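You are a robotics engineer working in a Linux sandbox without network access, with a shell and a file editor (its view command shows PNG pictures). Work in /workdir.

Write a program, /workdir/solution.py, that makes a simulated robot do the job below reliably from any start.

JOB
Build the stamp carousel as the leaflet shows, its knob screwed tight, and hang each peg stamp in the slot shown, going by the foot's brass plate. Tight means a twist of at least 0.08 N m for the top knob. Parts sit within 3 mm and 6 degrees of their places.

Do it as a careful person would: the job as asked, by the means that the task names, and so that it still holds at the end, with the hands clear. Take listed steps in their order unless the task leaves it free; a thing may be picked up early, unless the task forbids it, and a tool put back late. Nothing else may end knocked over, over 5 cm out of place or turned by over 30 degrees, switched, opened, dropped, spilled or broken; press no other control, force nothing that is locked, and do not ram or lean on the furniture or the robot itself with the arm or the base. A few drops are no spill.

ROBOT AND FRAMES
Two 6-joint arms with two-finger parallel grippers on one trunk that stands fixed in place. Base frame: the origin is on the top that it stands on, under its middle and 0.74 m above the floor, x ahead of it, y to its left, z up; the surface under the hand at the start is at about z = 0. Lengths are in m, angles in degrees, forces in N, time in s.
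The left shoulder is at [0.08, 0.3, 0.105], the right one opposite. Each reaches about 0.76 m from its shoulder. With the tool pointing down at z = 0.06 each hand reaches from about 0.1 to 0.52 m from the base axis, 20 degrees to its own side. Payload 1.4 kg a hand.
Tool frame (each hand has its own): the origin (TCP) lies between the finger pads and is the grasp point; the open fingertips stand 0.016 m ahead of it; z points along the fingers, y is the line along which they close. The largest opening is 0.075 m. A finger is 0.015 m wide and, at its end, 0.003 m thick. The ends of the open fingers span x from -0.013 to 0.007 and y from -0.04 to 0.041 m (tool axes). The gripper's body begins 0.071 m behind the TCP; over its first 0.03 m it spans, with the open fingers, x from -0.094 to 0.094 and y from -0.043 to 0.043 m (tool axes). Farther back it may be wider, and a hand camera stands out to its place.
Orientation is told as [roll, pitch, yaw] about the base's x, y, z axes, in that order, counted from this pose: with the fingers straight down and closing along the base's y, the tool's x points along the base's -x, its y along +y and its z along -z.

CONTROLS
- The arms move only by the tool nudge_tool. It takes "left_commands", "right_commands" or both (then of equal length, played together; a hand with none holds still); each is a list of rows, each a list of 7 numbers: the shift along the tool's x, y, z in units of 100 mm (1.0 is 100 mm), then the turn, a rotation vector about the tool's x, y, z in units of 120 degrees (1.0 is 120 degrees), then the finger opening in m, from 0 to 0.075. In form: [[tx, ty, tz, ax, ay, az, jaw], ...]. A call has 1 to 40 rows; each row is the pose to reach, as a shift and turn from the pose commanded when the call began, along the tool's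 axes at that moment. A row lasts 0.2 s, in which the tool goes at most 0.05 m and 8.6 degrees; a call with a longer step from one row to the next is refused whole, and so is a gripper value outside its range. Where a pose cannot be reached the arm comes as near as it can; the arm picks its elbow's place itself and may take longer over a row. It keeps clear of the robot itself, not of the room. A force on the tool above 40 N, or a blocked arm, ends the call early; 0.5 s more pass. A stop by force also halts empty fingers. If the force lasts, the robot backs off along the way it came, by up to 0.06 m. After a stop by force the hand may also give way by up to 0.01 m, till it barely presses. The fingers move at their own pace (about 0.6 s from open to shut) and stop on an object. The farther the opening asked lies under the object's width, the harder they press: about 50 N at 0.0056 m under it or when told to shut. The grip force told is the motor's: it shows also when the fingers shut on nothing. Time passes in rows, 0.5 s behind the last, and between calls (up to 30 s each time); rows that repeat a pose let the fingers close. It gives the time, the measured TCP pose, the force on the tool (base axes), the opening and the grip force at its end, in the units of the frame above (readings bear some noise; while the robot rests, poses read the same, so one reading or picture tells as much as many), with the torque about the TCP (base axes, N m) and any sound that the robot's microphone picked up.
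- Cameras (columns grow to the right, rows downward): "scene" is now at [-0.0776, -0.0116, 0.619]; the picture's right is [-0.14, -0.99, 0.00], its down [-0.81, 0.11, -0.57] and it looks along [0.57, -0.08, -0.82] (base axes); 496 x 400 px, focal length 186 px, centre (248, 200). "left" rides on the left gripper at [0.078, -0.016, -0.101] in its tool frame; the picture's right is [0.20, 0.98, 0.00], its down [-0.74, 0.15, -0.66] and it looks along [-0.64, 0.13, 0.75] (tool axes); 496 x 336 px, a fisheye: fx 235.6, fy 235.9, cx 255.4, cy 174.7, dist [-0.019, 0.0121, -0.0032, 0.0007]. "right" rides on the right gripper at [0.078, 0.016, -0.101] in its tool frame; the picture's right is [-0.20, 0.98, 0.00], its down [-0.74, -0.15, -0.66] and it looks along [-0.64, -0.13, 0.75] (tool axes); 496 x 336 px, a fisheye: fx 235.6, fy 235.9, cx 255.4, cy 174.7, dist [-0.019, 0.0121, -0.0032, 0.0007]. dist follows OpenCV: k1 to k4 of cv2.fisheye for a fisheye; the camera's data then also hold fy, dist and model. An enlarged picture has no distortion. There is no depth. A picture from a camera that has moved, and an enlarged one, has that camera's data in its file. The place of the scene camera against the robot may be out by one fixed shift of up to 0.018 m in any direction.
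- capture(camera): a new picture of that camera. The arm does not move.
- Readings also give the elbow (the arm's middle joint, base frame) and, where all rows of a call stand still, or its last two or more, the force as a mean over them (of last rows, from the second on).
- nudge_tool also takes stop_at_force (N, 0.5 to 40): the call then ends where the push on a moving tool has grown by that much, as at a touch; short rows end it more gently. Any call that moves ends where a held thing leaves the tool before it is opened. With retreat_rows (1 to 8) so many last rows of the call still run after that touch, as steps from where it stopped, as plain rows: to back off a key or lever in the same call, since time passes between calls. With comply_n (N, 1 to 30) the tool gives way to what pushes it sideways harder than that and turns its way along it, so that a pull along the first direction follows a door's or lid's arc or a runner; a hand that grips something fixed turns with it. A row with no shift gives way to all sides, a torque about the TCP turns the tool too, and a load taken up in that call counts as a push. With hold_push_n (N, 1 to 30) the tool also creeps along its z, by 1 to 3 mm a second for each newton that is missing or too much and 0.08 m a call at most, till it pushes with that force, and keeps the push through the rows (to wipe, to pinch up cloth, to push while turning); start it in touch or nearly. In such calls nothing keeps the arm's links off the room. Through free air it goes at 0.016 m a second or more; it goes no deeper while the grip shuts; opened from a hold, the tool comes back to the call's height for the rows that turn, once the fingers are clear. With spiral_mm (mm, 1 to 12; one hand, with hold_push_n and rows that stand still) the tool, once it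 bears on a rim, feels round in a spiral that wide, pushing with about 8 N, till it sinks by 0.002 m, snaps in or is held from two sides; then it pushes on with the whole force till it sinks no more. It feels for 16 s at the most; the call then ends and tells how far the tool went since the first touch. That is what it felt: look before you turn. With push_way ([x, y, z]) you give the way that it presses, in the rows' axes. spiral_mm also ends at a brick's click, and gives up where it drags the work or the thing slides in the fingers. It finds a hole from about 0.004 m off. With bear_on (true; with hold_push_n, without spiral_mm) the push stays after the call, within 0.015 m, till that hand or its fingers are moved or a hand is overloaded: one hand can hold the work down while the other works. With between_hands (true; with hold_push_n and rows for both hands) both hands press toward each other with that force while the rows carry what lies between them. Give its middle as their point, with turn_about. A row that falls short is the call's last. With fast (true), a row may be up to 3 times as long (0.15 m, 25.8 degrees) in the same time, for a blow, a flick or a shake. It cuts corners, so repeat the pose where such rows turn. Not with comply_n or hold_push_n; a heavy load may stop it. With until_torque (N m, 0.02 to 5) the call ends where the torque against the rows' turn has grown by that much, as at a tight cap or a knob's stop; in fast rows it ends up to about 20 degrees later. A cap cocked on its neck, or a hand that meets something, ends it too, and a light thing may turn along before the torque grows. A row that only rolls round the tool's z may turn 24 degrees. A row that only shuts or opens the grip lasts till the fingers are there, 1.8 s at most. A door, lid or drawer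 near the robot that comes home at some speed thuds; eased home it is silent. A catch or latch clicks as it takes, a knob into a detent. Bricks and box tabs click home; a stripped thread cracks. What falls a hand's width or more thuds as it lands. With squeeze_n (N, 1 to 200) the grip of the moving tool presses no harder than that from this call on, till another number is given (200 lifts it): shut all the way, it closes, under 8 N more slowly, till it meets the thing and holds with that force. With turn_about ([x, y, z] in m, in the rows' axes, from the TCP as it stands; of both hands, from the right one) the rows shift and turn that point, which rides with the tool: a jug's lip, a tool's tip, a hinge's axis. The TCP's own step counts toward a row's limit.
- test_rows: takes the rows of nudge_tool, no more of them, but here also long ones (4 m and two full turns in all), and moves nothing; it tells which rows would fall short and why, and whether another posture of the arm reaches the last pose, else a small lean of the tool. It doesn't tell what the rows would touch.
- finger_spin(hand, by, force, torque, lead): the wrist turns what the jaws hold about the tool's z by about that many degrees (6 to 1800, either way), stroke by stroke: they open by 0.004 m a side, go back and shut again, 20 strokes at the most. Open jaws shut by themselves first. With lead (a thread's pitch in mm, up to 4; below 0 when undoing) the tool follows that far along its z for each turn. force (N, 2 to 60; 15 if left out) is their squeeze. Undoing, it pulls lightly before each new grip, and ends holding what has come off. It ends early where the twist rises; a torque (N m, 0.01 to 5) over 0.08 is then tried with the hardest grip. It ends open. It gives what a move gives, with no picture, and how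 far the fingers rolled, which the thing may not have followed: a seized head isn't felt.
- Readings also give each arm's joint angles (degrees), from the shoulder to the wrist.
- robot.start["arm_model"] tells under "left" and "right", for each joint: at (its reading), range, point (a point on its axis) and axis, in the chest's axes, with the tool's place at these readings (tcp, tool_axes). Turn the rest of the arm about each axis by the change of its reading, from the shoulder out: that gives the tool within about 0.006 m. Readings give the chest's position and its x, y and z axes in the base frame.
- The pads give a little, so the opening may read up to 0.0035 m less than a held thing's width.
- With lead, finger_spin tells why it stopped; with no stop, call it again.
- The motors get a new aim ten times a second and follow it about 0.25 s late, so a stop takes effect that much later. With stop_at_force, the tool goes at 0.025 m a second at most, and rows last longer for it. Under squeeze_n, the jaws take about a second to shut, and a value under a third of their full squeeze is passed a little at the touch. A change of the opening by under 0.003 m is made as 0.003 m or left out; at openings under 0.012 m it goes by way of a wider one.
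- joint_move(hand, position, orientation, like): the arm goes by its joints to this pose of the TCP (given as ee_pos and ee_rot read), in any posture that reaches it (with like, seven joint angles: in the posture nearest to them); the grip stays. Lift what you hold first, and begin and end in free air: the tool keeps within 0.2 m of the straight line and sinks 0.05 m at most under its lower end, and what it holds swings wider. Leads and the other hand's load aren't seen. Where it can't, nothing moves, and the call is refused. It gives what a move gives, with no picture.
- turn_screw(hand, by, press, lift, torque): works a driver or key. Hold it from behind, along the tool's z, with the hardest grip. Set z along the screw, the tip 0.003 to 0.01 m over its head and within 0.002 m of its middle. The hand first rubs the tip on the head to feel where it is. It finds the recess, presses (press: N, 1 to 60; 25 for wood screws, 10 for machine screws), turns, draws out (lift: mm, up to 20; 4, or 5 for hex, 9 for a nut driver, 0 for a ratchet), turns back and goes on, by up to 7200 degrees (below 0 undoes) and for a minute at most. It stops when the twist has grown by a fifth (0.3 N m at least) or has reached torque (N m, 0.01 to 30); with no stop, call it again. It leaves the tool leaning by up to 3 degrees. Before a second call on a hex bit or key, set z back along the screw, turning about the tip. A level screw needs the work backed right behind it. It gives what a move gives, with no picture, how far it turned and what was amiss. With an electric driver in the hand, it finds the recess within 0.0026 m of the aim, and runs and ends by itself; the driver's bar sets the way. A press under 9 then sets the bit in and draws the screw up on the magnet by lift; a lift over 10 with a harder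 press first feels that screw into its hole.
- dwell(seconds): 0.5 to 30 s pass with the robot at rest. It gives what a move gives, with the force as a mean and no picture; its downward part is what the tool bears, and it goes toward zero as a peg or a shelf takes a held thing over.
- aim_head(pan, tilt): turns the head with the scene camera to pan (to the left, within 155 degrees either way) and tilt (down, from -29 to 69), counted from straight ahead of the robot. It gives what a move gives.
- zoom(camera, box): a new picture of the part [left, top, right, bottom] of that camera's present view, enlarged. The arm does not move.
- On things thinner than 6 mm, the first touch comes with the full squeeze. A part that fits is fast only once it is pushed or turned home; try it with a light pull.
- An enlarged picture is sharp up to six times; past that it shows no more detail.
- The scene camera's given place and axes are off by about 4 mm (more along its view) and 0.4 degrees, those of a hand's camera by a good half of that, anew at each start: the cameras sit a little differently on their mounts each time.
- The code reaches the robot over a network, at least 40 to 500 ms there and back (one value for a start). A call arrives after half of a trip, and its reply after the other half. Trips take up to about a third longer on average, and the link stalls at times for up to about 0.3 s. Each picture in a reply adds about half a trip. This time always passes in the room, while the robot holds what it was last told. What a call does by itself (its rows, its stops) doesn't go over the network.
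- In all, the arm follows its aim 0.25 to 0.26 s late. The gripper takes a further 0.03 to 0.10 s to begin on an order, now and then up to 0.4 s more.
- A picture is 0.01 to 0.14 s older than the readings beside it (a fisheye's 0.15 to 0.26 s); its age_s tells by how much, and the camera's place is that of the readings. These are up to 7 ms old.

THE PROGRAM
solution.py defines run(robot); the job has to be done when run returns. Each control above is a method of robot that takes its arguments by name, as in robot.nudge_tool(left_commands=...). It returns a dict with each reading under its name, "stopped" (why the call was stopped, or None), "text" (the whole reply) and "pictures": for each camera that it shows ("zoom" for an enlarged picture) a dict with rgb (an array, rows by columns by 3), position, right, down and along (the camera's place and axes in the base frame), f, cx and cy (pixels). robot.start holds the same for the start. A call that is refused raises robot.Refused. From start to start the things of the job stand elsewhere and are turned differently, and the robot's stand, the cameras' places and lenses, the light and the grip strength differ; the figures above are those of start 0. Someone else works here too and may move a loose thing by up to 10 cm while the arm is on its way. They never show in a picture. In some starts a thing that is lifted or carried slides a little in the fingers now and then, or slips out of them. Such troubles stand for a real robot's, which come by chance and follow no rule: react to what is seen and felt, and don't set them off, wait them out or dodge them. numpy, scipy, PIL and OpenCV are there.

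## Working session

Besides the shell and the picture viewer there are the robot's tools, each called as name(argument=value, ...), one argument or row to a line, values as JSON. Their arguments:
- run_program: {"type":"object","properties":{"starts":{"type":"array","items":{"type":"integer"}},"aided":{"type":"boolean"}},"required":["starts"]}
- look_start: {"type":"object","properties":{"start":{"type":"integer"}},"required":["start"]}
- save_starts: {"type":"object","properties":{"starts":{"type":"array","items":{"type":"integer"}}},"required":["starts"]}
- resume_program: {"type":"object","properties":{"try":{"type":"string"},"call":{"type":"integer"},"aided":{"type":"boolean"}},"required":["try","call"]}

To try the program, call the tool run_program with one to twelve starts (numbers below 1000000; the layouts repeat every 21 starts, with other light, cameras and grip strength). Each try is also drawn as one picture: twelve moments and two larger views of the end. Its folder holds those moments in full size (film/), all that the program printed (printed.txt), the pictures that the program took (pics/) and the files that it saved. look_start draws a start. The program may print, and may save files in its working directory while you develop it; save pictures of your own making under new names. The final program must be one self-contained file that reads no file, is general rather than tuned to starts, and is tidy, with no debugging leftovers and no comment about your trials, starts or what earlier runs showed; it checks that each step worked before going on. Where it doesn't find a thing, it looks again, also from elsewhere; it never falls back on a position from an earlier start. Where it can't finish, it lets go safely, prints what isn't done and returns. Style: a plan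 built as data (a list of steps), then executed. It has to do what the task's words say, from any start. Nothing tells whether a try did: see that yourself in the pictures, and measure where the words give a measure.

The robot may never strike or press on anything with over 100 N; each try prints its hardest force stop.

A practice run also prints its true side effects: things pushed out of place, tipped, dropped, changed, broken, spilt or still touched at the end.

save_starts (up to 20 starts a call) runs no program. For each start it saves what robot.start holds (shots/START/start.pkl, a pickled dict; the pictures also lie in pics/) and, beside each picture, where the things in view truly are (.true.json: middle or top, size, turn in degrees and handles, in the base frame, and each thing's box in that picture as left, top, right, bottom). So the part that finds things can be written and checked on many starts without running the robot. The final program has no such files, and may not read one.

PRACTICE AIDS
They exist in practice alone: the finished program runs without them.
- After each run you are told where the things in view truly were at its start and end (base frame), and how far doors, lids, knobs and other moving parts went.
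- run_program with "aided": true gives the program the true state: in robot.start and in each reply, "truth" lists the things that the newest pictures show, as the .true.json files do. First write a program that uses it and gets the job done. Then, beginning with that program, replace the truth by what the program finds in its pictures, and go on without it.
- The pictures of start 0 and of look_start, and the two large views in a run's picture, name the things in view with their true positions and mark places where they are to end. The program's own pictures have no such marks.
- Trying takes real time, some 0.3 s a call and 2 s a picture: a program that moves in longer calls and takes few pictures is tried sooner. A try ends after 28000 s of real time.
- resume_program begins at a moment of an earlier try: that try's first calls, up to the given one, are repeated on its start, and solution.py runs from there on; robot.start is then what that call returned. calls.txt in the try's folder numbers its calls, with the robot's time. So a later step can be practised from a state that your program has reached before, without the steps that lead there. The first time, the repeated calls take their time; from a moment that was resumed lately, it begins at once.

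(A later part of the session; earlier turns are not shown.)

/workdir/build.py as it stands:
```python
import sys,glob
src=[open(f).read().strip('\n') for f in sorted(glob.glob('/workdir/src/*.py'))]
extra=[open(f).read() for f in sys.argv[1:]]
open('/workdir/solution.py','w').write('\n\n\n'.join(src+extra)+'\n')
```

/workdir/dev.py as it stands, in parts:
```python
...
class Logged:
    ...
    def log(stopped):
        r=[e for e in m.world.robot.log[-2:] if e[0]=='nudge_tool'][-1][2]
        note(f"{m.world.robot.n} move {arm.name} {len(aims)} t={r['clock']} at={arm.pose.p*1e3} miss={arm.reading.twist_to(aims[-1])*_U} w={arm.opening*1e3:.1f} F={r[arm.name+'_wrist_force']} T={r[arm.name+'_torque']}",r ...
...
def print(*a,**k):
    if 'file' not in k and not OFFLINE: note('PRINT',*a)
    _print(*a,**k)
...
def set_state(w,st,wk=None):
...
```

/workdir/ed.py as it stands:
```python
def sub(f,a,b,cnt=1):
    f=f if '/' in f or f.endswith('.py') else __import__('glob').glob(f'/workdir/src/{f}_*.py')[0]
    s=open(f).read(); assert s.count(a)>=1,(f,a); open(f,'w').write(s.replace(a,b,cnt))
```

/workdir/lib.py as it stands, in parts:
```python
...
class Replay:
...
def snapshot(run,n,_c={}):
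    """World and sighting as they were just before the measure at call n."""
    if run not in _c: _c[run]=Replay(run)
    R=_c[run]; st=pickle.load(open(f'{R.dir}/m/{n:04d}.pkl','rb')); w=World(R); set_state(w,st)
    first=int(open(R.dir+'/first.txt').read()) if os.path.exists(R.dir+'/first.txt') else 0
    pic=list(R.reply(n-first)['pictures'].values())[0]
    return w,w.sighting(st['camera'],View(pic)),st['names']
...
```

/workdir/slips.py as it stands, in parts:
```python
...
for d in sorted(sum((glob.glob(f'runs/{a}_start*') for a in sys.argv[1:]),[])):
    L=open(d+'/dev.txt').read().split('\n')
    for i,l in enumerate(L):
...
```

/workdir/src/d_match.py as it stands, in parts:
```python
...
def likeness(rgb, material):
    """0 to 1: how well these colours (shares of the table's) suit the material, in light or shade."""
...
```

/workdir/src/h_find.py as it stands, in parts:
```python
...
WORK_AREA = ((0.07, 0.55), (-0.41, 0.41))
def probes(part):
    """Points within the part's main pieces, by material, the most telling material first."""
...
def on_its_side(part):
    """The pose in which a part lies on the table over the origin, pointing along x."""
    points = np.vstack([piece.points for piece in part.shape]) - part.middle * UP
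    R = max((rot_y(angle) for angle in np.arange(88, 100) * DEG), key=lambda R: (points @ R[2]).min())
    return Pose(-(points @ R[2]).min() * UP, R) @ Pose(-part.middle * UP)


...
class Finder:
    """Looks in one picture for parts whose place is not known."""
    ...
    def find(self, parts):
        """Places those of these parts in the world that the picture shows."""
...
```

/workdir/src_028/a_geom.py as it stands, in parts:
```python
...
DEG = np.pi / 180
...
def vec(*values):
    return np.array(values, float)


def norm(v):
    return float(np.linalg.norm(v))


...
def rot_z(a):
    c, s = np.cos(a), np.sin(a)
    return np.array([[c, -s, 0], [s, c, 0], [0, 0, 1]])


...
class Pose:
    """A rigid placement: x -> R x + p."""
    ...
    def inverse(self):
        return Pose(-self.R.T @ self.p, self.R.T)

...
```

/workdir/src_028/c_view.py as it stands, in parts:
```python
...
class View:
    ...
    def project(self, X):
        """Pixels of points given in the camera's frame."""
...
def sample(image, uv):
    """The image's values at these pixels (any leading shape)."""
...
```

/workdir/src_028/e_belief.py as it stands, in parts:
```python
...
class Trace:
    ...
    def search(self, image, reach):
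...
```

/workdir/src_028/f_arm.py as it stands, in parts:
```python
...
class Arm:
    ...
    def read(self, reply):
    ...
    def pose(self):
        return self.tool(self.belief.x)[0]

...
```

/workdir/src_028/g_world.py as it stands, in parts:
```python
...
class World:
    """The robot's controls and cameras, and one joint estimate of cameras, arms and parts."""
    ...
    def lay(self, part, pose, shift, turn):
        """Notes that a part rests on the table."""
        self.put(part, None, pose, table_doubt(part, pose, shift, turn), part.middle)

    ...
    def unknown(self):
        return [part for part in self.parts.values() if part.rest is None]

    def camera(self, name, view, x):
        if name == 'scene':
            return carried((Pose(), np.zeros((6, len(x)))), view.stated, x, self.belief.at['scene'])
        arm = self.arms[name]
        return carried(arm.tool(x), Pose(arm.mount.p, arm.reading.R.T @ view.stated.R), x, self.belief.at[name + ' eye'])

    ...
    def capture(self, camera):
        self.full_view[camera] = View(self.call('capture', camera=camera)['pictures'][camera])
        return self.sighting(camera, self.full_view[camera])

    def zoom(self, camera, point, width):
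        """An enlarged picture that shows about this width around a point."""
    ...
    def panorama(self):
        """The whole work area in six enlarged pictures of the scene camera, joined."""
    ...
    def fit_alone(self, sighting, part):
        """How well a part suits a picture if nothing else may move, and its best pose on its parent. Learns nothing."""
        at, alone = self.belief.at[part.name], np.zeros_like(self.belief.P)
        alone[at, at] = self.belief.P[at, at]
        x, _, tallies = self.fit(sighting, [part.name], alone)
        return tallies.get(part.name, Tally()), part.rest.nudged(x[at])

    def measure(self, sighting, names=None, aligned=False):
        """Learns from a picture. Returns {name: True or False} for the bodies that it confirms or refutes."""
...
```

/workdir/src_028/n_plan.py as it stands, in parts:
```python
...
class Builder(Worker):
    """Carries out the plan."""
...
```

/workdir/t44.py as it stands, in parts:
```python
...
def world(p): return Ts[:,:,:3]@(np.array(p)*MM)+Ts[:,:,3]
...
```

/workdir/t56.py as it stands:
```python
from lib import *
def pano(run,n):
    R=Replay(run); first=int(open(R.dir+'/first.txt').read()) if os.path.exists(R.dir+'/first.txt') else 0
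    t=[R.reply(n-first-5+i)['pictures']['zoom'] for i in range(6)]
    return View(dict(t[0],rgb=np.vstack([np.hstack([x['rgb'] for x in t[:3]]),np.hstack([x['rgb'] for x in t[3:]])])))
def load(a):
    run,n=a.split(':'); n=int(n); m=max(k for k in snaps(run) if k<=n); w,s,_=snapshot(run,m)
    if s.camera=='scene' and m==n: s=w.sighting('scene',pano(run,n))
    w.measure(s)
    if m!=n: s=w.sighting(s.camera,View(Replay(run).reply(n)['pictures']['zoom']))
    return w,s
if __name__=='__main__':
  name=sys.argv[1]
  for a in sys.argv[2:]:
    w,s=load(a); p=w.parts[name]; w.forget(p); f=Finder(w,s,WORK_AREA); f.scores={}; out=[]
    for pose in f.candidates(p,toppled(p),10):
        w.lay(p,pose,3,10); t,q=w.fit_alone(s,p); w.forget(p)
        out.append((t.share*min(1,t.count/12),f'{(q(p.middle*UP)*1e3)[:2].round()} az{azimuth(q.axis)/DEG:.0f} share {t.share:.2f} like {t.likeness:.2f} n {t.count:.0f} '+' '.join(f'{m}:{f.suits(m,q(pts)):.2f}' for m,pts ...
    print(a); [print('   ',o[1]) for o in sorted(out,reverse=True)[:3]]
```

```bash
cd /workdir && cat > t57.py <<'E'
from t56 import *
for a in sys.argv[1:]:
    w,s=load(a); p=w.parts['white']
    if not p.mounted and not p.held:
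        w.lay(p,Pose([.3395,-.0795,0],rot_z(14*DEG))@on_its_side(p),3,5); t,q=w.fit_alone(s,p)
    else: q=w.pose(p)
    cam=w.camera(s.camera,s.view,w.belief.x)[0]
    pts=dict(probes(p))['white']; c=sample(s.image,s.view.project(cam.inverse()(q(pts)))); L=c.mean(1); sc=1/(L+.15)
    print(a,'light',np.percentile(L,[10,50,90]),'u',np.percentile((c[:,0]-c[:,1])*sc,[10,50,90]),'v',np.percentile((c[:,2]-c[:,1])*sc,[10,50,90]),'like %.2f'%likeness(c,'white').mean())
E
python3 t57.py 028_start33:350 028_start33:363 028_start33:365 028_start33:395 025_start14:483 024_start8:465 025_start12:462
```

```text
028_start33:350 light [0.34 0.56 0.92] u [0.03 0.03 0.25] v [-0.25 -0.04 -0.04] like 0.52
028_start33:363 light [0.37 0.67 0.9 ] u [0.01 0.03 0.11] v [-0.14 -0.04 -0.03] like 0.63
028_start33:365 light [0.45 0.67 0.89] u [0.02 0.03 0.04] v [-0.04 -0.04 -0.03] like 0.78
028_start33:395 light [0.26 0.5  0.7 ] u [0.02 0.03 0.09] v [-0.09 -0.05 -0.04] like 0.54
025_start14:483 light [0.3  0.61 1.19] u [0.03 0.06 0.18] v [-0.15 -0.06 -0.04] like 0.43
024_start8:465 light [0.33 0.69 1.14] u [0.02 0.04 0.13] v [-0.11 -0.05 -0.04] like 0.51
025_start12:462 light [0.32 0.61 1.22] u [0.02 0.07 0.17] v [-0.14 -0.06 -0.03] like 0.40
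```

```bash
cd /workdir && python3 - <<'E'
from ed import sub
sub('d',"white=(0.45, 2.0),","white=(0.33, 2.0),")
sub('l',"sighting = world.zoom(arm.name, middle, 0.11)","sighting = world.zoom(arm.name, middle, 0.13)")
sub('l',"vec(-0.03, 0.03)","vec(-0.045, 0.045)")
E
python3 t56.py white 028_start33:350 028_start33:378 028_start33:352 028_start33:363 028_start33:365 028_start33:371 028_start33:395
```

```text
028_start33:350
    [340. -80.] az15 share 0.98 like 0.88 n 34 wood:0.80 white:0.63
    [305. -85.] az-176 share 0.66 like 0.51 n 25 wood:0.62 white:1.00
    [309. -75.] az148 share 0.57 like 0.36 n 22 wood:0.68 white:0.96
028_start33:378
    [340. -80.] az15 share 0.98 like 0.88 n 34 wood:0.79 white:0.64
    [309. -75.] az147 share 0.66 like 0.37 n 24 wood:0.68 white:0.96
    [305. -86.] az-175 share 0.61 like 0.50 n 26 wood:0.62 white:1.00
028_start33:352
    [381. 338.] az-99 share 0.71 like 0.52 n 11 wood:0.79 white:0.99
    [321. 342.] az-58 share 0.60 like 0.25 n 15 wood:0.82 white:0.76
    [366. 340.] az-94 share 0.63 like 0.32 n 11 wood:0.83 white:0.98
028_start33:363
    [340. -81.] az12 share 0.94 like 0.85 n 14 wood:0.75 white:0.68
    [311. -96.] az-136 share 0.84 like 0.73 n 10 wood:0.65 white:0.99
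    [340. -88.] az-10 share 0.70 like 0.45 n 13 wood:0.47 white:0.94
028_start33:365
    [340. -79.] az13 share 0.85 like 0.61 n 19 wood:0.85 white:0.77
    [339. -78.] az15 share 0.84 like 0.63 n 18 wood:0.85 white:0.76
    [336. -97.] az-57 share 0.64 like 0.64 n 12 wood:0.46 white:0.99
028_start33:371
    [339. -79.] az17 share 0.91 like 0.82 n 16 wood:0.75 white:0.63
    [339. -80.] az14 share 0.89 like 0.81 n 16 wood:0.74 white:0.66
    [312. -98.] az-126 share 0.78 like 0.61 n 12 wood:0.59 white:1.00
028_start33:395
    [339. -79.] az15 share 0.96 like 0.93 n 101 wood:0.81 white:0.63
    [382.   1.] az7 share 0.46 like 0.14 n 15 wood:0.00 white:0.60
    [307. -87.] az-168 share 0.32 like 0.22 n 69 wood:0.60 white:0.98
```

```bash
cd /workdir && cat > t58.py <<'E'
# regression: initial finding in the first panorama of real runs
from t56 import *
import re
for run in sys.argv[1:]:
    R=Replay(run); w=World(R); k=Builder(w); n=next(i+1 for i,e in enumerate(R.log) if e[0]=='capture'); R.n=n-1
    for a in k.arms: a.read(R.log[n-2][2])
    w.capture('scene'); s=w.panorama(); f=Finder(w,s,WORK_AREA); f.find(w.unknown())
    old=dict(re.findall(r'(\w+):([\d.]+)',open(R.dir+'/dev.txt').read().split('\n')[2]))
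    ck=int(re.search(r'CHECKPOINT (\d+) finding',open(R.dir+'/dev.txt').read()).group(1)); v=World(R); set_state(v,pickle.load(open(f'{R.dir}/ck{ck}.pkl','rb')))
    far=[n for n,p in w.parts.items() if not p.known or min(norm(w.pose(p).p-v.pose(q).p) for q in v.parts.values() if q.known and q.name[:5]==n[:5])>0.03]
    print(run,' '.join(f'{n}:{old.get(n)}->{x:.2f}' for n,x in f.scores.items() if x<0.85 or abs(x-float(old.get(n,0)))>0.08),'BAD' if far else '',far or '',flush=True)
E
R=$(ls runs | grep '^02[458]_'); (python3 t58.py $(echo $R | cut -d' ' -f1-15) > a.txt 2>&1 & python3 t58.py $(echo $R | cut -d' ' -f16-) > b.txt 2>&1; wait); cat a.txt b.txt
```

```text
024_start3   
024_start4   
024_start5   
024_start6   
024_start7   
024_start8 knob:0.69->0.69 BAD ['foot']
025_start10   
025_start11   
025_start12   
025_start13   
025_start14   
025_start15   
025_start16   
025_start17   
025_start18   
025_start19 grey:0.99->0.49 BAD ['white', 'grey']
025_start21   
025_start9 knob:0.84->0.84  
028_start11   
028_start13   
028_start17   
028_start19 grey:1.00->0.47 BAD ['white', 'grey']
028_start22 knob:0.79->0.79  
028_start23   
028_start30   
028_start32   
028_start33   
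028_start34   
028_start38   
028_start40 grey:0.99->0.41 BAD ['white', 'grey']
```

```bash
cd /workdir && cat > t59.py <<'E'
# regression: held / just hung white stamp, against what the run logged
from lib import *
import re
for run in sys.argv[1:]:
    T=open(f'runs/{run}/dev.txt').read(); out=[]
    for m in re.finditer(r'^(\d+) see \w+ zoom.*held white ([\d.]+)/(\d+).*onfoot=\[(.*?)\]',T,re.M):
        w,s,names=snapshot(run,int(m.group(1))); v=w.measure(s,names); p=w.parts['white']; t=w.tallies['white']
        d=(w.pose(w.foot).inverse()@w.pose(p)).p*1e3-vec(*map(float,m.group(4).split())); out.append(f'{m.group(2)}->{t.share:.2f} d{norm(d):.1f}')
    print(run,' | '.join(out),flush=True)
E
R=$(ls runs | grep '^02[458]_'); (python3 t59.py $(echo $R | cut -d' ' -f1-15) > c.txt 2>&1 & python3 t59.py $(echo $R | cut -d' ' -f16-) > d.txt 2>&1; wait); cat c.txt d.txt | cut -c1-130
```

```text
024_start3 0.95->1.00 d0.0 | 0.98->1.00 d0.0
024_start4 0.92->0.95 d0.6 | 0.92->0.92 d0.4
024_start5 0.79->0.97 d0.1 | 0.90->0.95 d0.1
024_start6 0.91->0.93 d0.4 | 0.91->0.91 d0.1
024_start7 0.94->1.00 d0.0 | 0.97->1.00 d0.1
024_start8 0.93->0.95 d0.0 | 0.93->0.97 d0.2
025_start10 0.91->0.97 d0.1 | 0.92->0.93 d0.3
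025_start11 0.92->1.00 d0.1 | 0.97->1.00 d0.1
025_start12 0.81->0.93 d0.0 | 0.93->0.97 d0.1
025_start13 0.91->0.94 d0.1 | 0.91->0.92 d0.2
025_start14 0.92->0.99 d0.3 | 0.95->1.00 d0.1
025_start15 0.93->0.95 d0.1 | 0.92->0.95 d0.3
025_start16 0.92->0.96 d0.3 | 0.92->0.99 d0.1
025_start17 
025_start18 0.92->0.95 d0.3 | 0.92->0.99 d0.2
025_start19 
025_start21 0.93->1.00 d0.1 | 0.93->1.00 d0.1
025_start9 0.92->0.99 d0.1 | 0.94->1.00 d0.1
028_start11 
028_start13 0.92->0.94 d0.2 | 0.92->0.92 d0.1
028_start17 0.94->0.96 d0.2 | 0.94->0.97 d0.4
028_start19 0.91->0.94 d0.5 | 0.91->0.93 d0.1
028_start22 0.61->0.96 d0.2 | 0.91->0.97 d0.1
028_start23 0.87->1.00 d0.1 | 0.93->1.00 d0.3
028_start30 0.94->1.00 d0.1 | 0.93->1.00 d0.0
028_start32 0.92->0.96 d0.5 | 0.92->0.96 d0.3
028_start33 
028_start34 0.93->0.97 d0.1 | 0.92->0.92 d0.4
028_start38 0.93->0.97 d0.2 | 0.93->0.98 d0.1
028_start40 0.94->1.00 d0.1 | 0.95->1.00 d0.1
```

```bash
cd /workdir && cat > t60.py <<'E'
from t56 import *
import re
for run in sys.argv[1:]:
    R=Replay(run); w=World(R); k=Builder(w); n=next(i+1 for i,e in enumerate(R.log) if e[0]=='capture'); R.n=n-1
    ck=int(re.search(r'CHECKPOINT (\d+) finding',open(R.dir+'/dev.txt').read()).group(1)); set_state(w,pickle.load(open(f'{R.dir}/ck{ck}.pkl','rb')))
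    w.capture('scene'); s=w.panorama(); cam=w.camera(s.camera,s.view,w.belief.x)[0]; out=[]
    for name in ('white','grey','black'):
        p=w.parts[name]; pts=dict(probes(p))[name]; c=sample(s.image,s.view.project(cam.inverse()(w.pose(p)(pts))))
        out.append(f"{name} {np.percentile(c.mean(1),[20,50,80])} lit {likeness(c,'lit').mean():.2f} grey {likeness(c,'grey').mean():.2f}")
    print(run,' | '.join(out),flush=True)
E
python3 t60.py $(ls runs | grep '^02[458]_')
```

```text
024_start3 white [0.98 1.1  1.14] lit 0.81 grey 0.03 | grey [0.55 0.61 0.64] lit 0.20 grey 0.98 | black [0.2  0.23 0.27] lit 0.01 grey 0.26
024_start4 white [0.91 1.03 1.15] lit 0.80 grey 0.13 | grey [0.51 0.58 0.66] lit 0.20 grey 0.99 | black [0.19 0.24 0.29] lit 0.00 grey 0.28
024_start5 white [0.87 1.   1.12] lit 0.76 grey 0.14 | grey [0.49 0.57 0.66] lit 0.22 grey 0.96 | black [0.18 0.21 0.24] lit 0.00 grey 0.17
024_start6 white [0.96 1.06 1.18] lit 0.81 grey 0.08 | grey [0.55 0.61 0.67] lit 0.27 grey 0.98 | black [0.2  0.22 0.26] lit 0.00 grey 0.26
024_start7 white [0.92 1.01 1.11] lit 0.80 grey 0.07 | grey [0.5  0.59 0.62] lit 0.11 grey 0.98 | black [0.19 0.23 0.24] lit 0.00 grey 0.18
024_start8 white [0.96 1.07 1.14] lit 0.83 grey 0.05 | grey [0.55 0.61 0.65] lit 0.18 grey 0.99 | black [0.21 0.23 0.28] lit 0.00 grey 0.31
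025_start10 white [0.91 1.02 1.1 ] lit 0.77 grey 0.12 | grey [0.52 0.58 0.62] lit 0.12 grey 0.98 | black [0.22 0.25 0.27] lit 0.00 grey 0.30
025_start11 white [0.98 1.07 1.16] lit 0.82 grey 0.05 | grey [0.53 0.6  0.64] lit 0.16 grey 0.94 | black [0.2  0.24 0.3 ] lit 0.00 grey 0.36
025_start12 white [0.91 1.03 1.11] lit 0.73 grey 0.12 | grey [0.52 0.57 0.62] lit 0.08 grey 0.98 | black [0.18 0.22 0.25] lit 0.00 grey 0.22
025_start13 white [0.97 1.06 1.18] lit 0.72 grey 0.02 | grey [0.51 0.57 0.63] lit 0.14 grey 0.96 | black [0.2  0.24 0.29] lit 0.00 grey 0.33
025_start14 white [0.85 1.04 1.14] lit 0.79 grey 0.17 | grey [0.5  0.56 0.62] lit 0.11 grey 0.98 | black [0.18 0.22 0.3 ] lit 0.00 grey 0.29
025_start15 white [0.97 1.07 1.17] lit 0.83 grey 0.03 | grey [0.53 0.58 0.64] lit 0.15 grey 0.95 | black [0.2  0.23 0.27] lit 0.00 grey 0.27
025_start16 white [0.95 1.08 1.16] lit 0.75 grey 0.11 | grey [0.51 0.57 0.61] lit 0.07 grey 0.97 | black [0.18 0.21 0.24] lit 0.00 grey 0.16
025_start17 white [0.88 0.98 1.09] lit 0.76 grey 0.13 | grey [0.5  0.57 0.62] lit 0.12 grey 0.95 | black [0.17 0.22 0.25] lit 0.00 grey 0.16
025_start18 white [0.94 1.06 1.13] lit 0.79 grey 0.08 | grey [0.54 0.59 0.65] lit 0.17 grey 0.95 | black [0.22 0.25 0.29] lit 0.00 grey 0.31
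025_start19 white [0.98 1.08 1.19] lit 0.79 grey 0.06 | grey [0.54 0.64 0.69] lit 0.35 grey 0.97 | black [0.2  0.23 0.25] lit 0.00 grey 0.22
025_start21 white [0.95 1.08 1.13] lit 0.76 grey 0.07 | grey [0.53 0.63 0.66] lit 0.24 grey 0.97 | black [0.2  0.23 0.27] lit 0.00 grey 0.25
025_start9 white [0.98 1.1  1.2 ] lit 0.81 grey 0.06 | grey [0.52 0.61 0.67] lit 0.25 grey 0.99 | black [0.2  0.23 0.26] lit 0.00 grey 0.24
028_start11 white [0.96 1.09 1.16] lit 0.82 grey 0.06 | grey [0.53 0.6  0.63] lit 0.16 grey 0.94 | black [0.2  0.24 0.28] lit 0.00 grey 0.34
028_start13 white [0.97 1.05 1.18] lit 0.72 grey 0.03 | grey [0.51 0.57 0.63] lit 0.13 grey 0.96 | black [0.2  0.24 0.29] lit 0.00 grey 0.34
028_start17 white [0.88 0.98 1.09] lit 0.76 grey 0.13 | grey [0.5  0.57 0.62] lit 0.12 grey 0.95 | black [0.17 0.22 0.24] lit 0.00 grey 0.16
028_start19 white [0.98 1.07 1.21] lit 0.79 grey 0.09 | grey [0.55 0.64 0.69] lit 0.35 grey 0.97 | black [0.2  0.22 0.24] lit 0.00 grey 0.20
028_start22 white [0.86 1.   1.09] lit 0.78 grey 0.17 | grey [0.49 0.55 0.6 ] lit 0.07 grey 0.97 | black [0.17 0.21 0.24] lit 0.00 grey 0.16
028_start23 white [0.9  1.   1.12] lit 0.77 grey 0.14 | grey [0.5  0.59 0.65] lit 0.21 grey 0.97 | black [0.18 0.21 0.24] lit 0.00 grey 0.16
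028_start30 white [0.98 1.1  1.14] lit 0.81 grey 0.06 | grey [0.56 0.64 0.66] lit 0.29 grey 0.98 | black [0.2  0.23 0.26] lit 0.00 grey 0.24
028_start32 white [0.92 1.05 1.17] lit 0.82 grey 0.09 | grey [0.48 0.57 0.62] lit 0.14 grey 0.94 | black [0.2  0.24 0.28] lit 0.00 grey 0.29
028_start33 white [0.84 0.95 1.07] lit 0.73 grey 0.20 | grey [0.45 0.51 0.59] lit 0.04 grey 0.97 | black [0.16 0.21 0.24] lit 0.00 grey 0.18
028_start34 white [0.92 1.02 1.13] lit 0.81 grey 0.10 | grey [0.51 0.6  0.66] lit 0.21 grey 0.94 | black [0.22 0.25 0.33] lit 0.00 grey 0.42
028_start38 white [0.96 1.07 1.13] lit 0.75 grey 0.08 | grey [0.54 0.59 0.65] lit 0.19 grey 0.96 | black [0.19 0.24 0.27] lit 0.00 grey 0.27
028_start40 white [0.95 1.07 1.21] lit 0.85 grey 0.10 | grey [0.51 0.63 0.7 ] lit 0.35 grey 0.96 | black [0.15 0.19 0.22] lit 0.00 grey 0.12
```

```bash
cd /workdir && wc -l src/*.py && cat src/h_find.py && cat t58.py
```

```text
   117 src/a_geom.py
   128 src/b_shapes.py
   195 src/c_view.py
    73 src/d_match.py
   197 src/e_belief.py
   141 src/f_arm.py
   232 src/g_world.py
   121 src/h_find.py
   165 src/i_space.py
   278 src/j_grips.py
   128 src/k_moves.py
   130 src/l_look.py
   318 src/m_work.py
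   236 src/n_plan.py
  2459 total
# ---------------------------------------------------------------- finding parts

WORK_AREA = ((0.07, 0.55), (-0.41, 0.41))


def probes(part):
    """Points within the part's main pieces, by material, the most telling material first."""
    groups = {}
    for piece in part.shape:
        if piece.kind != 'mark' and piece.material not in ('steel', 'rubber') and piece.radius > 0.012:
            reach = np.abs(piece.points[:, :2]).max()
            rings = ((0.35, 0), (0.6, 0), (0.92, 0)) if reach > 0.03 else ((0.8, -0.7), (0.8, 0.7))
            groups[piece.material] = np.vstack([circle(out * reach, piece.centre[2] + up * piece.half_height, 10) for out, up in rings])
    if part.kind.endswith('stamp'):
        size = DIM[part.kind]
        groups['wood'] = np.vstack([groups['wood'], np.linspace(size['z2'] + 3, size['z3'] - 3, 10)[:, None] * MM * UP])
    return sorted(groups.items(), key=lambda item: (item[0] in ('white', 'grey'), item[0] == ('hub' if part.keyed else 'wood')))


def on_its_side(part):
    """The pose in which a part lies on the table over the origin, pointing along x."""
    points = np.vstack([piece.points for piece in part.shape]) - part.middle * UP
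    R = max((rot_y(angle) for angle in np.arange(88, 100) * DEG), key=lambda R: (points @ R[2]).min())
    return Pose(-(points @ R[2]).min() * UP, R) @ Pose(-part.middle * UP)


def on_its_head(part):
    return Pose(2 * part.middle * UP, rot_x(np.pi))


def toppled(part):
    """The poses in which a part can come to rest over the origin after a fall."""
    sides = [Pose(R=rot_z(angle)) @ on_its_side(part) for angle in np.arange(0, 360, 20) * DEG]
    return [] if part.keyed else sides + [on_its_head(part)] * (part.name == 'knob')


class Finder:
    """Looks in one picture for parts whose place is not known."""

    def __init__(self, world, sighting, area):
        self.world, self.sighting, self.maps = world, sighting, {}
        self.grid = np.stack(np.meshgrid(*(np.arange(low, high, 3 * MM) for low, high in area), [0.0]), -1).reshape(-1, 3)
        self.update()

    def update(self):
        """Notes which pixels are explained by what is known."""
        world, view = self.world, self.sighting.view
        self.camera = world.camera(self.sighting.camera, view, world.belief.x)[0]
        bodies = {name: body[:2] for name, body in world.bodies(self.sighting.camera, world.belief.x).items()}
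        self.taken = np.zeros((view.height, view.width), np.uint8)
        for outline in outlines(view, self.camera, bodies):
            self.taken |= outline.mask(view, 1)

    def suits(self, material, points):
        """How well the colours at each set of points suit the material, leaving out those that are hidden."""
        if material not in self.maps:
            faces = dict(wood=('wood', 'rubber'), white=('white' if self.world.parts['grey'].known else 'lit',)).get(material, (material,))
            self.maps[material] = np.max([likeness(self.sighting.image, face) for face in faces], 0).astype(np.float32)
        X = self.camera.inverse()(points)
        uv = self.sighting.view.project(X)
        clear = (sample(self.taken, uv) == 0) & self.sighting.view.shows(uv) & (X[..., 2] > 0)
        return (sample(self.maps[material], uv) * clear).sum(-1) / np.maximum(clear.sum(-1), 0.5 * clear.shape[-1])

    def candidates(self, part, rests, count):
        """The poses at which the picture's colours suit the part best."""
        groups, found = probes(part), []
        for rest in rests:
            places, score = self.grid, 1.0
            for material, points in groups:
                score = score * self.suits(material, places[:, None] + rest(points))
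                places, score = places[score > 0.08], score[score > 0.08]
            material, points = groups[0]
            middle = rest(points).mean(0)
            around = circle(np.linalg.norm(rest(points) - middle, axis=1).max() + 0.02, 0, 12)
            score = score * (1 - self.suits(material, places[:, None] + middle + around))
            found += [(score[i], rest.shifted(places[i])) for i in np.argsort(-score)[:300]]
        best = []
        for score, pose in sorted(found, key=lambda item: -item[0]):
            middle = groups[0][1].mean(0)
            if len(best) < count and all(norm(pose(middle) - other(middle)) > 0.02 or pose.axis @ other.axis < 0.8 for other in best):
                best.append(pose)
        return best

    def turned_right(self, part, pose):
        """The foot with its plate, or a wheel with its slots, where the picture has them."""
        angles = np.arange(0, 360, 2) * DEG
        if part.name == 'foot':
            material, sign, points = 'brass', 1, np.array([[x, y, DIM['foot']['h']] for x in (33, 43) for y in (-15, -8, 0, 8, 15)]) * MM
        else:
            slots, first, radius = SLOTS[part.name]
            material, sign = 'wood', -1
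            points = np.array([(radius + more) * level(first + k * 2 * np.pi / slots) + 2 * MM * UP for k in range(slots) for more in (0, 0.005, 0.01)])
        shifts = [vec(x, y, 0) * MM for x in (-4, -2, 0, 2, 4) for y in (-4, -2, 0, 2, 4)]
        turned_points = np.array([points @ rot_z(a).T for a in angles])
        score = sign * self.suits(material, pose.p + np.array(shifts)[:, None, None] + turned_points)
        return Pose(pose.p, rot_z(angles[cv2.blur(score.max(0)[None].astype(np.float32), (3, 1)).argmax()]))

    def tried(self, part, pose):
        """How well the part suits the picture near this pose, and the pose at which it suits best."""
        world = self.world
        world.lay(part, pose, 3, 4 if part.keyed else 10)
        tally, pose = world.fit_alone(self.sighting, part)
        world.forget(part)
        colour = min(self.suits(material, pose(points)) for material, points in probes(part))
        return tally.likeness * min(1, tally.count / 12) * min(1, colour / 0.35), pose

    def best(self, part, rests):
        poses = self.candidates(part, rests, 2 if part.keyed else 5 if len(rests) == 1 else 10)
        results = [self.tried(part, self.turned_right(part, pose) if part.keyed else pose) for pose in poses]
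        return max(results, key=lambda result: result[0], default=(0, None))

    def find(self, parts):
        """Places those of these parts in the world that the picture shows."""
        for part in sorted(parts, key=lambda part: part.name not in LARGE):
            score, pose = self.best(part, [Pose()])
            if part.last_place is not None:
                score, pose = max((score + 0.02, pose), self.best(part, toppled(part)), key=lambda result: result[0])
            if score > 0.68:
                self.world.lay(part, pose, 100, 20)
                self.world.measure(self.sighting, [part.name], aligned=True)
                self.update()
# regression: initial finding in the first panorama of real runs
from t56 import *
import re
for run in sys.argv[1:]:
    R=Replay(run); w=World(R); k=Builder(w); n=next(i+1 for i,e in enumerate(R.log) if e[0]=='capture'); R.n=n-1
    for a in k.arms: a.read(R.log[n-2][2])
    w.capture('scene'); s=w.panorama(); f=Finder(w,s,WORK_AREA); f.find(w.unknown())
    old=dict(re.findall(r'(\w+):([\d.]+)',open(R.dir+'/dev.txt').read().split('\n')[2]))
    ck=int(re.search(r'CHECKPOINT (\d+) finding',open(R.dir+'/dev.txt').read()).group(1)); v=World(R); set_state(v,pickle.load(open(f'{R.dir}/ck{ck}.pkl','rb')))
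    far=[n for n,p in w.parts.items() if not p.known or min(norm(w.pose(p).p-v.pose(q).p) for q in v.parts.values() if q.known and q.name[:5]==n[:5])>0.03]
    print(run,' '.join(f'{n}:{old.get(n)}->{x:.2f}' for n,x in f.scores.items() if x<0.85 or abs(x-float(old.get(n,0)))>0.08),'BAD' if far else '',far or '',flush=True)
```

```bash
cd /workdir && cat src/b_shapes.py src/d_match.py
```

```text
# ---------------------------------------------------------------- shapes of the parts (given in mm)

class Piece:
    """One simple solid of a part: convex ('hull'), a flat cut-out ('plate') or a flat patch ('mark').

    A piece `facing` down shows only from below. Above its `crown` it is a glossy dome, whose outline is hard to see.
    Its true outline strays from the given one by its `roughness`.
    """

    def __init__(self, kind, material, points, thickness=0.0, facing=1, crown=np.inf, roughness=0.16):
        self.kind, self.material, self.facing, self.crown, self.roughness = kind, material, facing, crown * MM, roughness * MM
        self.points = np.array(points, float) * MM
        self.thickness = thickness * MM
        low, high = self.points.min(0), self.points.max(0)
        self.centre = (low + high) / 2
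        self.radius = norm(high - low) / 2
        self.half_height = (high[2] - low[2]) / 2


def circle(radius, z, count=48):
    a = np.arange(count) * 2 * np.pi / count
    return np.c_[radius * np.cos(a), radius * np.sin(a), np.full(count, z)]


def square(side, z):
    return np.array([[x * side / 2, y * side / 2, z] for x, y in ((1, 1), (-1, 1), (-1, -1), (1, -1))])


def turned(material, profile, count=48, **traits):
    return Piece('hull', material, np.vstack([circle(r, z, count) for r, z in profile]), **traits)


def slotted_disc(radius, slots, first, width, inner, mouth, z):
    points = []
    half, edge = width / 2, width / 2 + mouth
    rim = np.sqrt(radius ** 2 - edge ** 2)
    slot = np.array([[rim, -edge, z], [rim - mouth, -half, z], [inner, -half, z],
                     [inner, half, z], [rim - mouth, half, z], [rim, edge, z]])
    side = np.arcsin(edge / radius)
    for k in range(slots):
        a = first + k * 2 * np.pi / slots
        points += list(slot @ rot_z(a).T)
        for b in np.linspace(a + side, a + 2 * np.pi / slots - side, 72 // slots)[1:-1]:
            points.append(radius * level(b) + z * UP)
    return points


def foot_shape(d):
    return [turned('foot', [(d['R'], d['z0']), (d['R'], d['h'] - d['c']), (d['R'] - d['c2'], d['h'])], 96),
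            Piece('mark', 'brass', [[d['x1'], d['w'], d['h']], [d['x0'], d['w'], d['h']], [d['x0'], -d['w'], d['h']], [d['x1'], -d['w'], d['h']]]),
            Piece('hull', 'steel', np.vstack([square(d['s'], d['h']), square(d['s'], d['z1']), square(d['s2'], d['z2'])])),
            turned('steel', [(d['r'], d['z2']), (d['r'], d['z3'] - 1), (d['r'] - 1, d['z3'])], 24)]


def ring_shape(material, d):
    return [turned(material, [(d['r'] - d['c'], 0), (d['r'], d['c']), (d['r'], d['h'] - d['c']), (d['r'] - d['c'], d['h'])]),
            Piece('mark', 'hole', circle(d['b'], d['h'])), Piece('mark', 'hole', circle(d['b'], 0), facing=-1)]


def wheel_shape(slots, first, d):
    return [Piece('plate', 'wood', slotted_disc(d['R'], slots, first, d['w'], d['i'], d['m'], d['t']), d['t']),
            turned('hub', [(d['r'], d['t']), (d['r'], d['h'] - 0.5), (d['r'] - 0.5, d['h'])]),
            Piece('mark', 'hole', square(d['s'], d['h'])), Piece('mark', 'hole', square(d['s'], 0), facing=-1)]


def stamp_shape(colour, d):
    return [turned('wood', [(d['R'], d['z0']), (d['R'], d['z1']), (d['R'] * 0.6, d['z2'])]),
            turned('wood', [(d['n'], d['z2']), (d['n'], d['z3'])], 24),
            turned(colour, [(d['r'] - 0.7, d['z3']), (d['r'], d['z3'] + 0.9), (d['r'], d['z4']),
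                            (0.83 * d['r'], d['z5'] - 1.8), (0.45 * d['r'], d['z5'])], crown=d['z4'] + 2),
            turned('rubber', [(d['R'] - 0.9, 0), (d['R'] - 0.9, d['z0'])], facing=-1)]


def knob_shape(d):
    return [turned('black', [(d['b'], 0), (d['b'], d['z0'])]),
            turned('black', [(d['b'], d['z0']), (d['r'], d['z1']), (d['r'], d['z2']), (d['t'], d['h'])], roughness=0.45),
            Piece('mark', 'hole', circle(d['hole'], 0, 24), facing=-1)]


DIM = dict(
    foot=dict(R=56, h=12, z0=1.5, c=2.0, c2=3.0, x0=29.8, x1=46.2, w=19.3, s=8, z1=131.7, s2=5, z2=135.2, r=2.86, z3=146),
    collar=dict(r=13, h=8, c=0.6, b=6.7), sleeve=dict(r=10.3, h=36, c=0.5, b=6.65),
    lwheel=dict(R=83, w=9.6, i=61.4, m=3.4, t=4, r=11.8, h=18, s=8.6),
    swheel=dict(R=54.5, w=9.6, i=32.9, m=3.4, t=4, r=11.8, h=18, s=8.6),
    lstamp=dict(R=13.88, z0=2.1, z1=13.6, z2=15.5, n=4, z3=33.2, r=9.93, z4=46.5, z5=52.2),
    sstamp=dict(R=10, z0=1.8, z1=9.3, z2=11.2, n=4, z3=27.55, r=8.47, z4=40.6, z5=46.4),
    knob=dict(b=8.7, z0=6.1, r=12.9, z1=8, z2=20.8, t=10, h=24, hole=3.8))
LARGE = ('red', 'orange', 'yellow', 'green', 'teal', 'blue', 'purple', 'pink')
SMALL = ('white', 'black', 'grey', 'brown')
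PART_NAMES = ('foot', 'lwheel', 'swheel') + LARGE + ('brown', 'black', 'white', 'grey', 'collar1', 'collar2', 'sleeve1', 'sleeve2', 'knob')
# Number of slots, angle of the first from the square's side, and the radius at which a stamp hangs.
SLOTS = dict(lwheel=(8, np.pi / 8, 66 * MM), swheel=(4, 0.0, 37.6 * MM))


def shape_of(name, D=DIM):
    if name == 'foot': return foot_shape(D['foot'])
    if name.startswith('collar'): return ring_shape('brass', D['collar'])
    if name.startswith('sleeve'): return ring_shape('black', D['sleeve'])
    if name == 'lwheel': return wheel_shape(8, np.pi / 8, D['lwheel'])
    if name == 'swheel': return wheel_shape(4, 0, D['swheel'])
    if name == 'knob': return knob_shape(D['knob'])
    return stamp_shape(name, D['lstamp' if name in LARGE else 'sstamp'])


def box(x, y, z):
    return Piece('hull', 'robot', [[a, b, c] for a in x for b in y for c in z])


# A finger in the tool's frame: (z, x of its back edge, thickness), and its silhouette in the hand's own camera.
FINGER_SECTIONS = ((16, -7, 2.8), (-12, -31, 7.6), (-36, -55, 17.5), (-54, -94, 27), (-70, -94, 28))
FINGER_RIM = ((5.9, 22.9, -49.6), (5.9, 14.6, -29.6), (5.9, 7.3, -11.6), (5.9, 5.9, -3.6), (5.9, 4.1, 6.4), (5.9, 2.7, 14.4),
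              (3.6, 1.5, 18.2), (-2.4, 0, 15.7), (-9.8, 0.7, 13.4), (-16, 0.7, 6.4), (-24.7, 0.7, -5.6), (-33.9, 0.7, -19.6))


def finger_shape(side):
    rings = [[[x, side * y, z] for x in (back, 7) for y in (0, thick)] for z, back, thick in FINGER_SECTIONS]
    return [Piece('hull', 'robot', a + b) for a, b in zip(rings, rings[1:])]


def rim_shape(side):
    return [Piece('rim', 'finger', np.array(FINGER_RIM) * [1, side, 1])]


def palm_shape(side):
    """The gripper's body, its motor and its camera."""
    return [box((-94, 7), (-43, 43), (-92, -62)), box((-96, -14), (-30, 30), (-200, -92)),
            box((-14, 74), (min(0, -16 * side) - 5, max(0, -16 * side) + 5), (-128, -112)),
            box((72, 104), (-18 * side - 15, -18 * side + 15), (-128, -96))]
# ---------------------------------------------------------------- colours and edges

# Colours as shares of the table's colour in the same camera.
COLOUR = dict(foot=(0.33, 0.54, 0.49), brass=(0.82, 0.64, 0.27), wood=(0.80, 0.58, 0.38), steel=(0.7, 0.7, 0.7),
              hole=(0.1, 0.1, 0.1), black=(0.22, 0.22, 0.23), finger=(0.27, 0.27, 0.27), hub=(0.22, 0.21, 0.21),
              red=(0.87, 0.26, 0.24), orange=(0.99, 0.50, 0.21), yellow=(1.0, 0.80, 0.22), green=(0.27, 0.62, 0.32),
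              teal=(0.21, 0.61, 0.60), blue=(0.25, 0.38, 0.75), purple=(0.49, 0.31, 0.68), pink=(0.98, 0.58, 0.69),
              white=(1.13, 1.10, 1.05), lit=(1.13, 1.10, 1.05), grey=(0.6, 0.6, 0.61), brown=(0.44, 0.29, 0.20), rubber=(0.56, 0.28, 0.24))
BRIGHTNESS = dict(hole=(0.0, 1.0), black=(0.0, 0.36), hub=(0.0, 0.4), finger=(0.0, 0.42), steel=(0.25, 1.6), white=(0.33, 2.0), lit=(0.75, 2.0), grey=(0.36, 0.75),
                  wood=(0.27, 1.1), brown=(0.15, 0.42), rubber=(0.12, 0.6))
GLOSSY = LARGE + ('brown', 'foot', 'brass')


def likeness(rgb, material):
    """0 to 1: how well these colours (shares of the table's) suit the material, in light or shade."""
    light = rgb.mean(-1)
    r, g, b = COLOUR[material]
    mean = (r + g + b) / 3
    low, high = BRIGHTNESS.get(material, (0.5 * mean, 1.7 * mean))
    cost = (np.maximum(low - light, 0) ** 2 + np.maximum(light - high, 0) ** 2) / 0.07 ** 2
    if material == 'hole':
        return np.exp(-0.5 * cost)
    scale = 1 / (light + 0.15)
    u, v = (rgb[..., 0] - rgb[..., 1]) * scale, (rgb[..., 2] - rgb[..., 1]) * scale
    tint = vec(r - g, b - g) / mean
    strength = norm(tint)
    if strength < 0.1:
        return np.exp(-0.5 * (cost + (u * u + v * v) / (0.16 if material == 'hub' else 0.07) ** 2))
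    along = (u * tint[0] + v * tint[1]) / strength
    across = (u * tint[1] - v * tint[0]) / strength
    due = strength * light * scale
    off = np.maximum(np.maximum((0.35 if material == 'foot' else 0.8) * due - along, along - 1.3 * due), 0)
    return np.exp(-0.5 * (cost + (off ** 2 + across ** 2) / (0.04 + 0.04 * strength) ** 2))


def contrast(a, b):
    """Difference of two colours, in which tint counts more than shading."""
    d = a - b
    grey = d.mean(-1)
    return np.sqrt(grey ** 2 + 2.5 * np.sum((d - grey[..., None]) ** 2, -1))


def edge_merit(inside, outside, material, core=None, least=0.03):
    """0 to 1: how well a pair of colours suits an edge of this material. Gloss hides the colour at a rim, but not at its `core`."""
    step = contrast(inside, outside) / (0.25 + 0.5 * (inside.mean(-1) + outside.mean(-1)))
    suits = likeness(inside, material) if core is None else np.maximum(likeness(inside, material), 0.7 * likeness(core, material))
    merit = step ** 2 / (step ** 2 + 0.08 ** 2) * (least + (1 - least) * suits)
    if material == 'hole':
        return merit * (inside.mean(-1) < outside.mean(-1))
    if material == 'white':
        return merit * np.where(inside.mean(-1) > outside.mean(-1), 1.0, 0.4)
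    return merit if material in ('steel', 'grey') else merit * (1 - 0.75 * likeness(outside, material))


def edge_candidates(image, uv, normal, material, reach, depth, keep=3):
    """Offsets along each normal at which an edge of the material may lie, and their merits."""
    steps = np.arange(-reach - 3, reach + 4)
    line = uv[:, None] + steps[:, None] * normal[:, None]
    side = 1.2 * normal[:, None, ::-1] * [1, -1]
    profile = (sample(image, line) + sample(image, line + side) + sample(image, line - side)) / 3
    slope = contrast(profile[:, 2:], profile[:, :-2])[:, 1:-1]
    left, middle, right = slope[:, :-2], slope[:, 1:-1], slope[:, 2:]
    core = sample(image, line[:, 3:-3] - (depth[:, None] * normal)[:, None]) if material in GLOSSY else None
    merit = edge_merit((profile[:, :-6] + profile[:, 1:-5]) / 2, (profile[:, 6:] + profile[:, 5:-1]) / 2, material, core,
                       0.25 if reach <= 6 else 0.03)
    strongest = cv2.dilate(slope.astype(np.float32), np.ones((1, 9), np.uint8))[:, 1:-1]
    merit *= ((middle >= left) & (middle > right)) * (middle / np.maximum(strongest, 1e-6))
    offset = steps[3:-3] + 0.5 * (right - left) / np.maximum(2 * middle - left - right, 1e-6)
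    best = np.argsort(-merit, 1)[:, :keep]
    merit = np.take_along_axis(merit, best, 1)
    return np.where(merit > 0, np.take_along_axis(offset, best, 1), 0.0), merit
```

```bash
cd /workdir && python3 - <<'E'
from ed import sub
sub('b',"('brown', 'black', 'white', 'grey', 'collar1'","('brown', 'black', 'grey', 'white', 'collar1'")
sub('d',"lit=(0.75, 2.0)","lit=(0.85, 2.0)")
E
python3 build.py dev.py && cat t56.py && (ls -d runs/02[458]_* | sed 's#runs/##' | tr '\n' ' ' > /tmp/rl; cat /tmp/rl; time (cat /tmp/rl | xargs -n 8 -P 2 python3 t58.py))
```

```text
from lib import *
def pano(run,n):
    R=Replay(run); first=int(open(R.dir+'/first.txt').read()) if os.path.exists(R.dir+'/first.txt') else 0
    t=[R.reply(n-first-5+i)['pictures']['zoom'] for i in range(6)]
    return View(dict(t[0],rgb=np.vstack([np.hstack([x['rgb'] for x in t[:3]]),np.hstack([x['rgb'] for x in t[3:]])])))
def load(a):
    run,n=a.split(':'); n=int(n); m=max(k for k in snaps(run) if k<=n); w,s,_=snapshot(run,m)
    if s.camera=='scene' and m==n: s=w.sighting('scene',pano(run,n))
    w.measure(s)
    if m!=n: s=w.sighting(s.camera,View(Replay(run).reply(n)['pictures']['zoom']))
    return w,s
if __name__=='__main__':
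  name=sys.argv[1]
  for a in sys.argv[2:]:
    w,s=load(a); p=w.parts[name]; w.forget(p); f=Finder(w,s,WORK_AREA); f.scores={}; out=[]
    for pose in f.candidates(p,toppled(p),10):
        w.lay(p,pose,3,10); t,q=w.fit_alone(s,p); w.forget(p)
        out.append((t.share*min(1,t.count/12),f'{(q(p.middle*UP)*1e3)[:2].round()} az{azimuth(q.axis)/DEG:.0f} share {t.share:.2f} like {t.likeness:.2f} n {t.count:.0f} '+' '.join(f'{m}:{f.suits(m,q(pts)):.2f}' for m,pts in probes(p))))
    print(a); [print('   ',o[1]) for o in sorted(out,reverse=True)[:3]]
024_start3 024_start4 024_start5 024_start6 024_start7 024_start8 025_start10 025_start11 025_start12 025_start13 025_start14 025_start15 025_start16 025_start17 025_start18 025_start19 025_start21 025_start9 028_start11 028_start13 028_start17 028_start19 028_start22 028_start23 028_start30 028_start32 028_start33 028_start34 028_start38 028_start40 025_start12   
024_start3   
025_start13   
024_start4   
025_start14   
024_start5   
025_start15   
024_start6   
024_start7   
025_start16   
024_start8 knob:0.69->0.69 BAD ['foot']
025_start17   
025_start10   
025_start18   
025_start11   
025_start19   
025_start21   
028_start30   
025_start9 knob:0.84->0.84  
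028_start32   
028_start11   
028_start33   
028_start13   
028_start34   
028_start17   
028_start38   
028_start19   
028_start40   
028_start22 knob:0.79->0.79  
028_start23   
real	2m44.421s
user	5m4.860s
sys	0m5.163s
```

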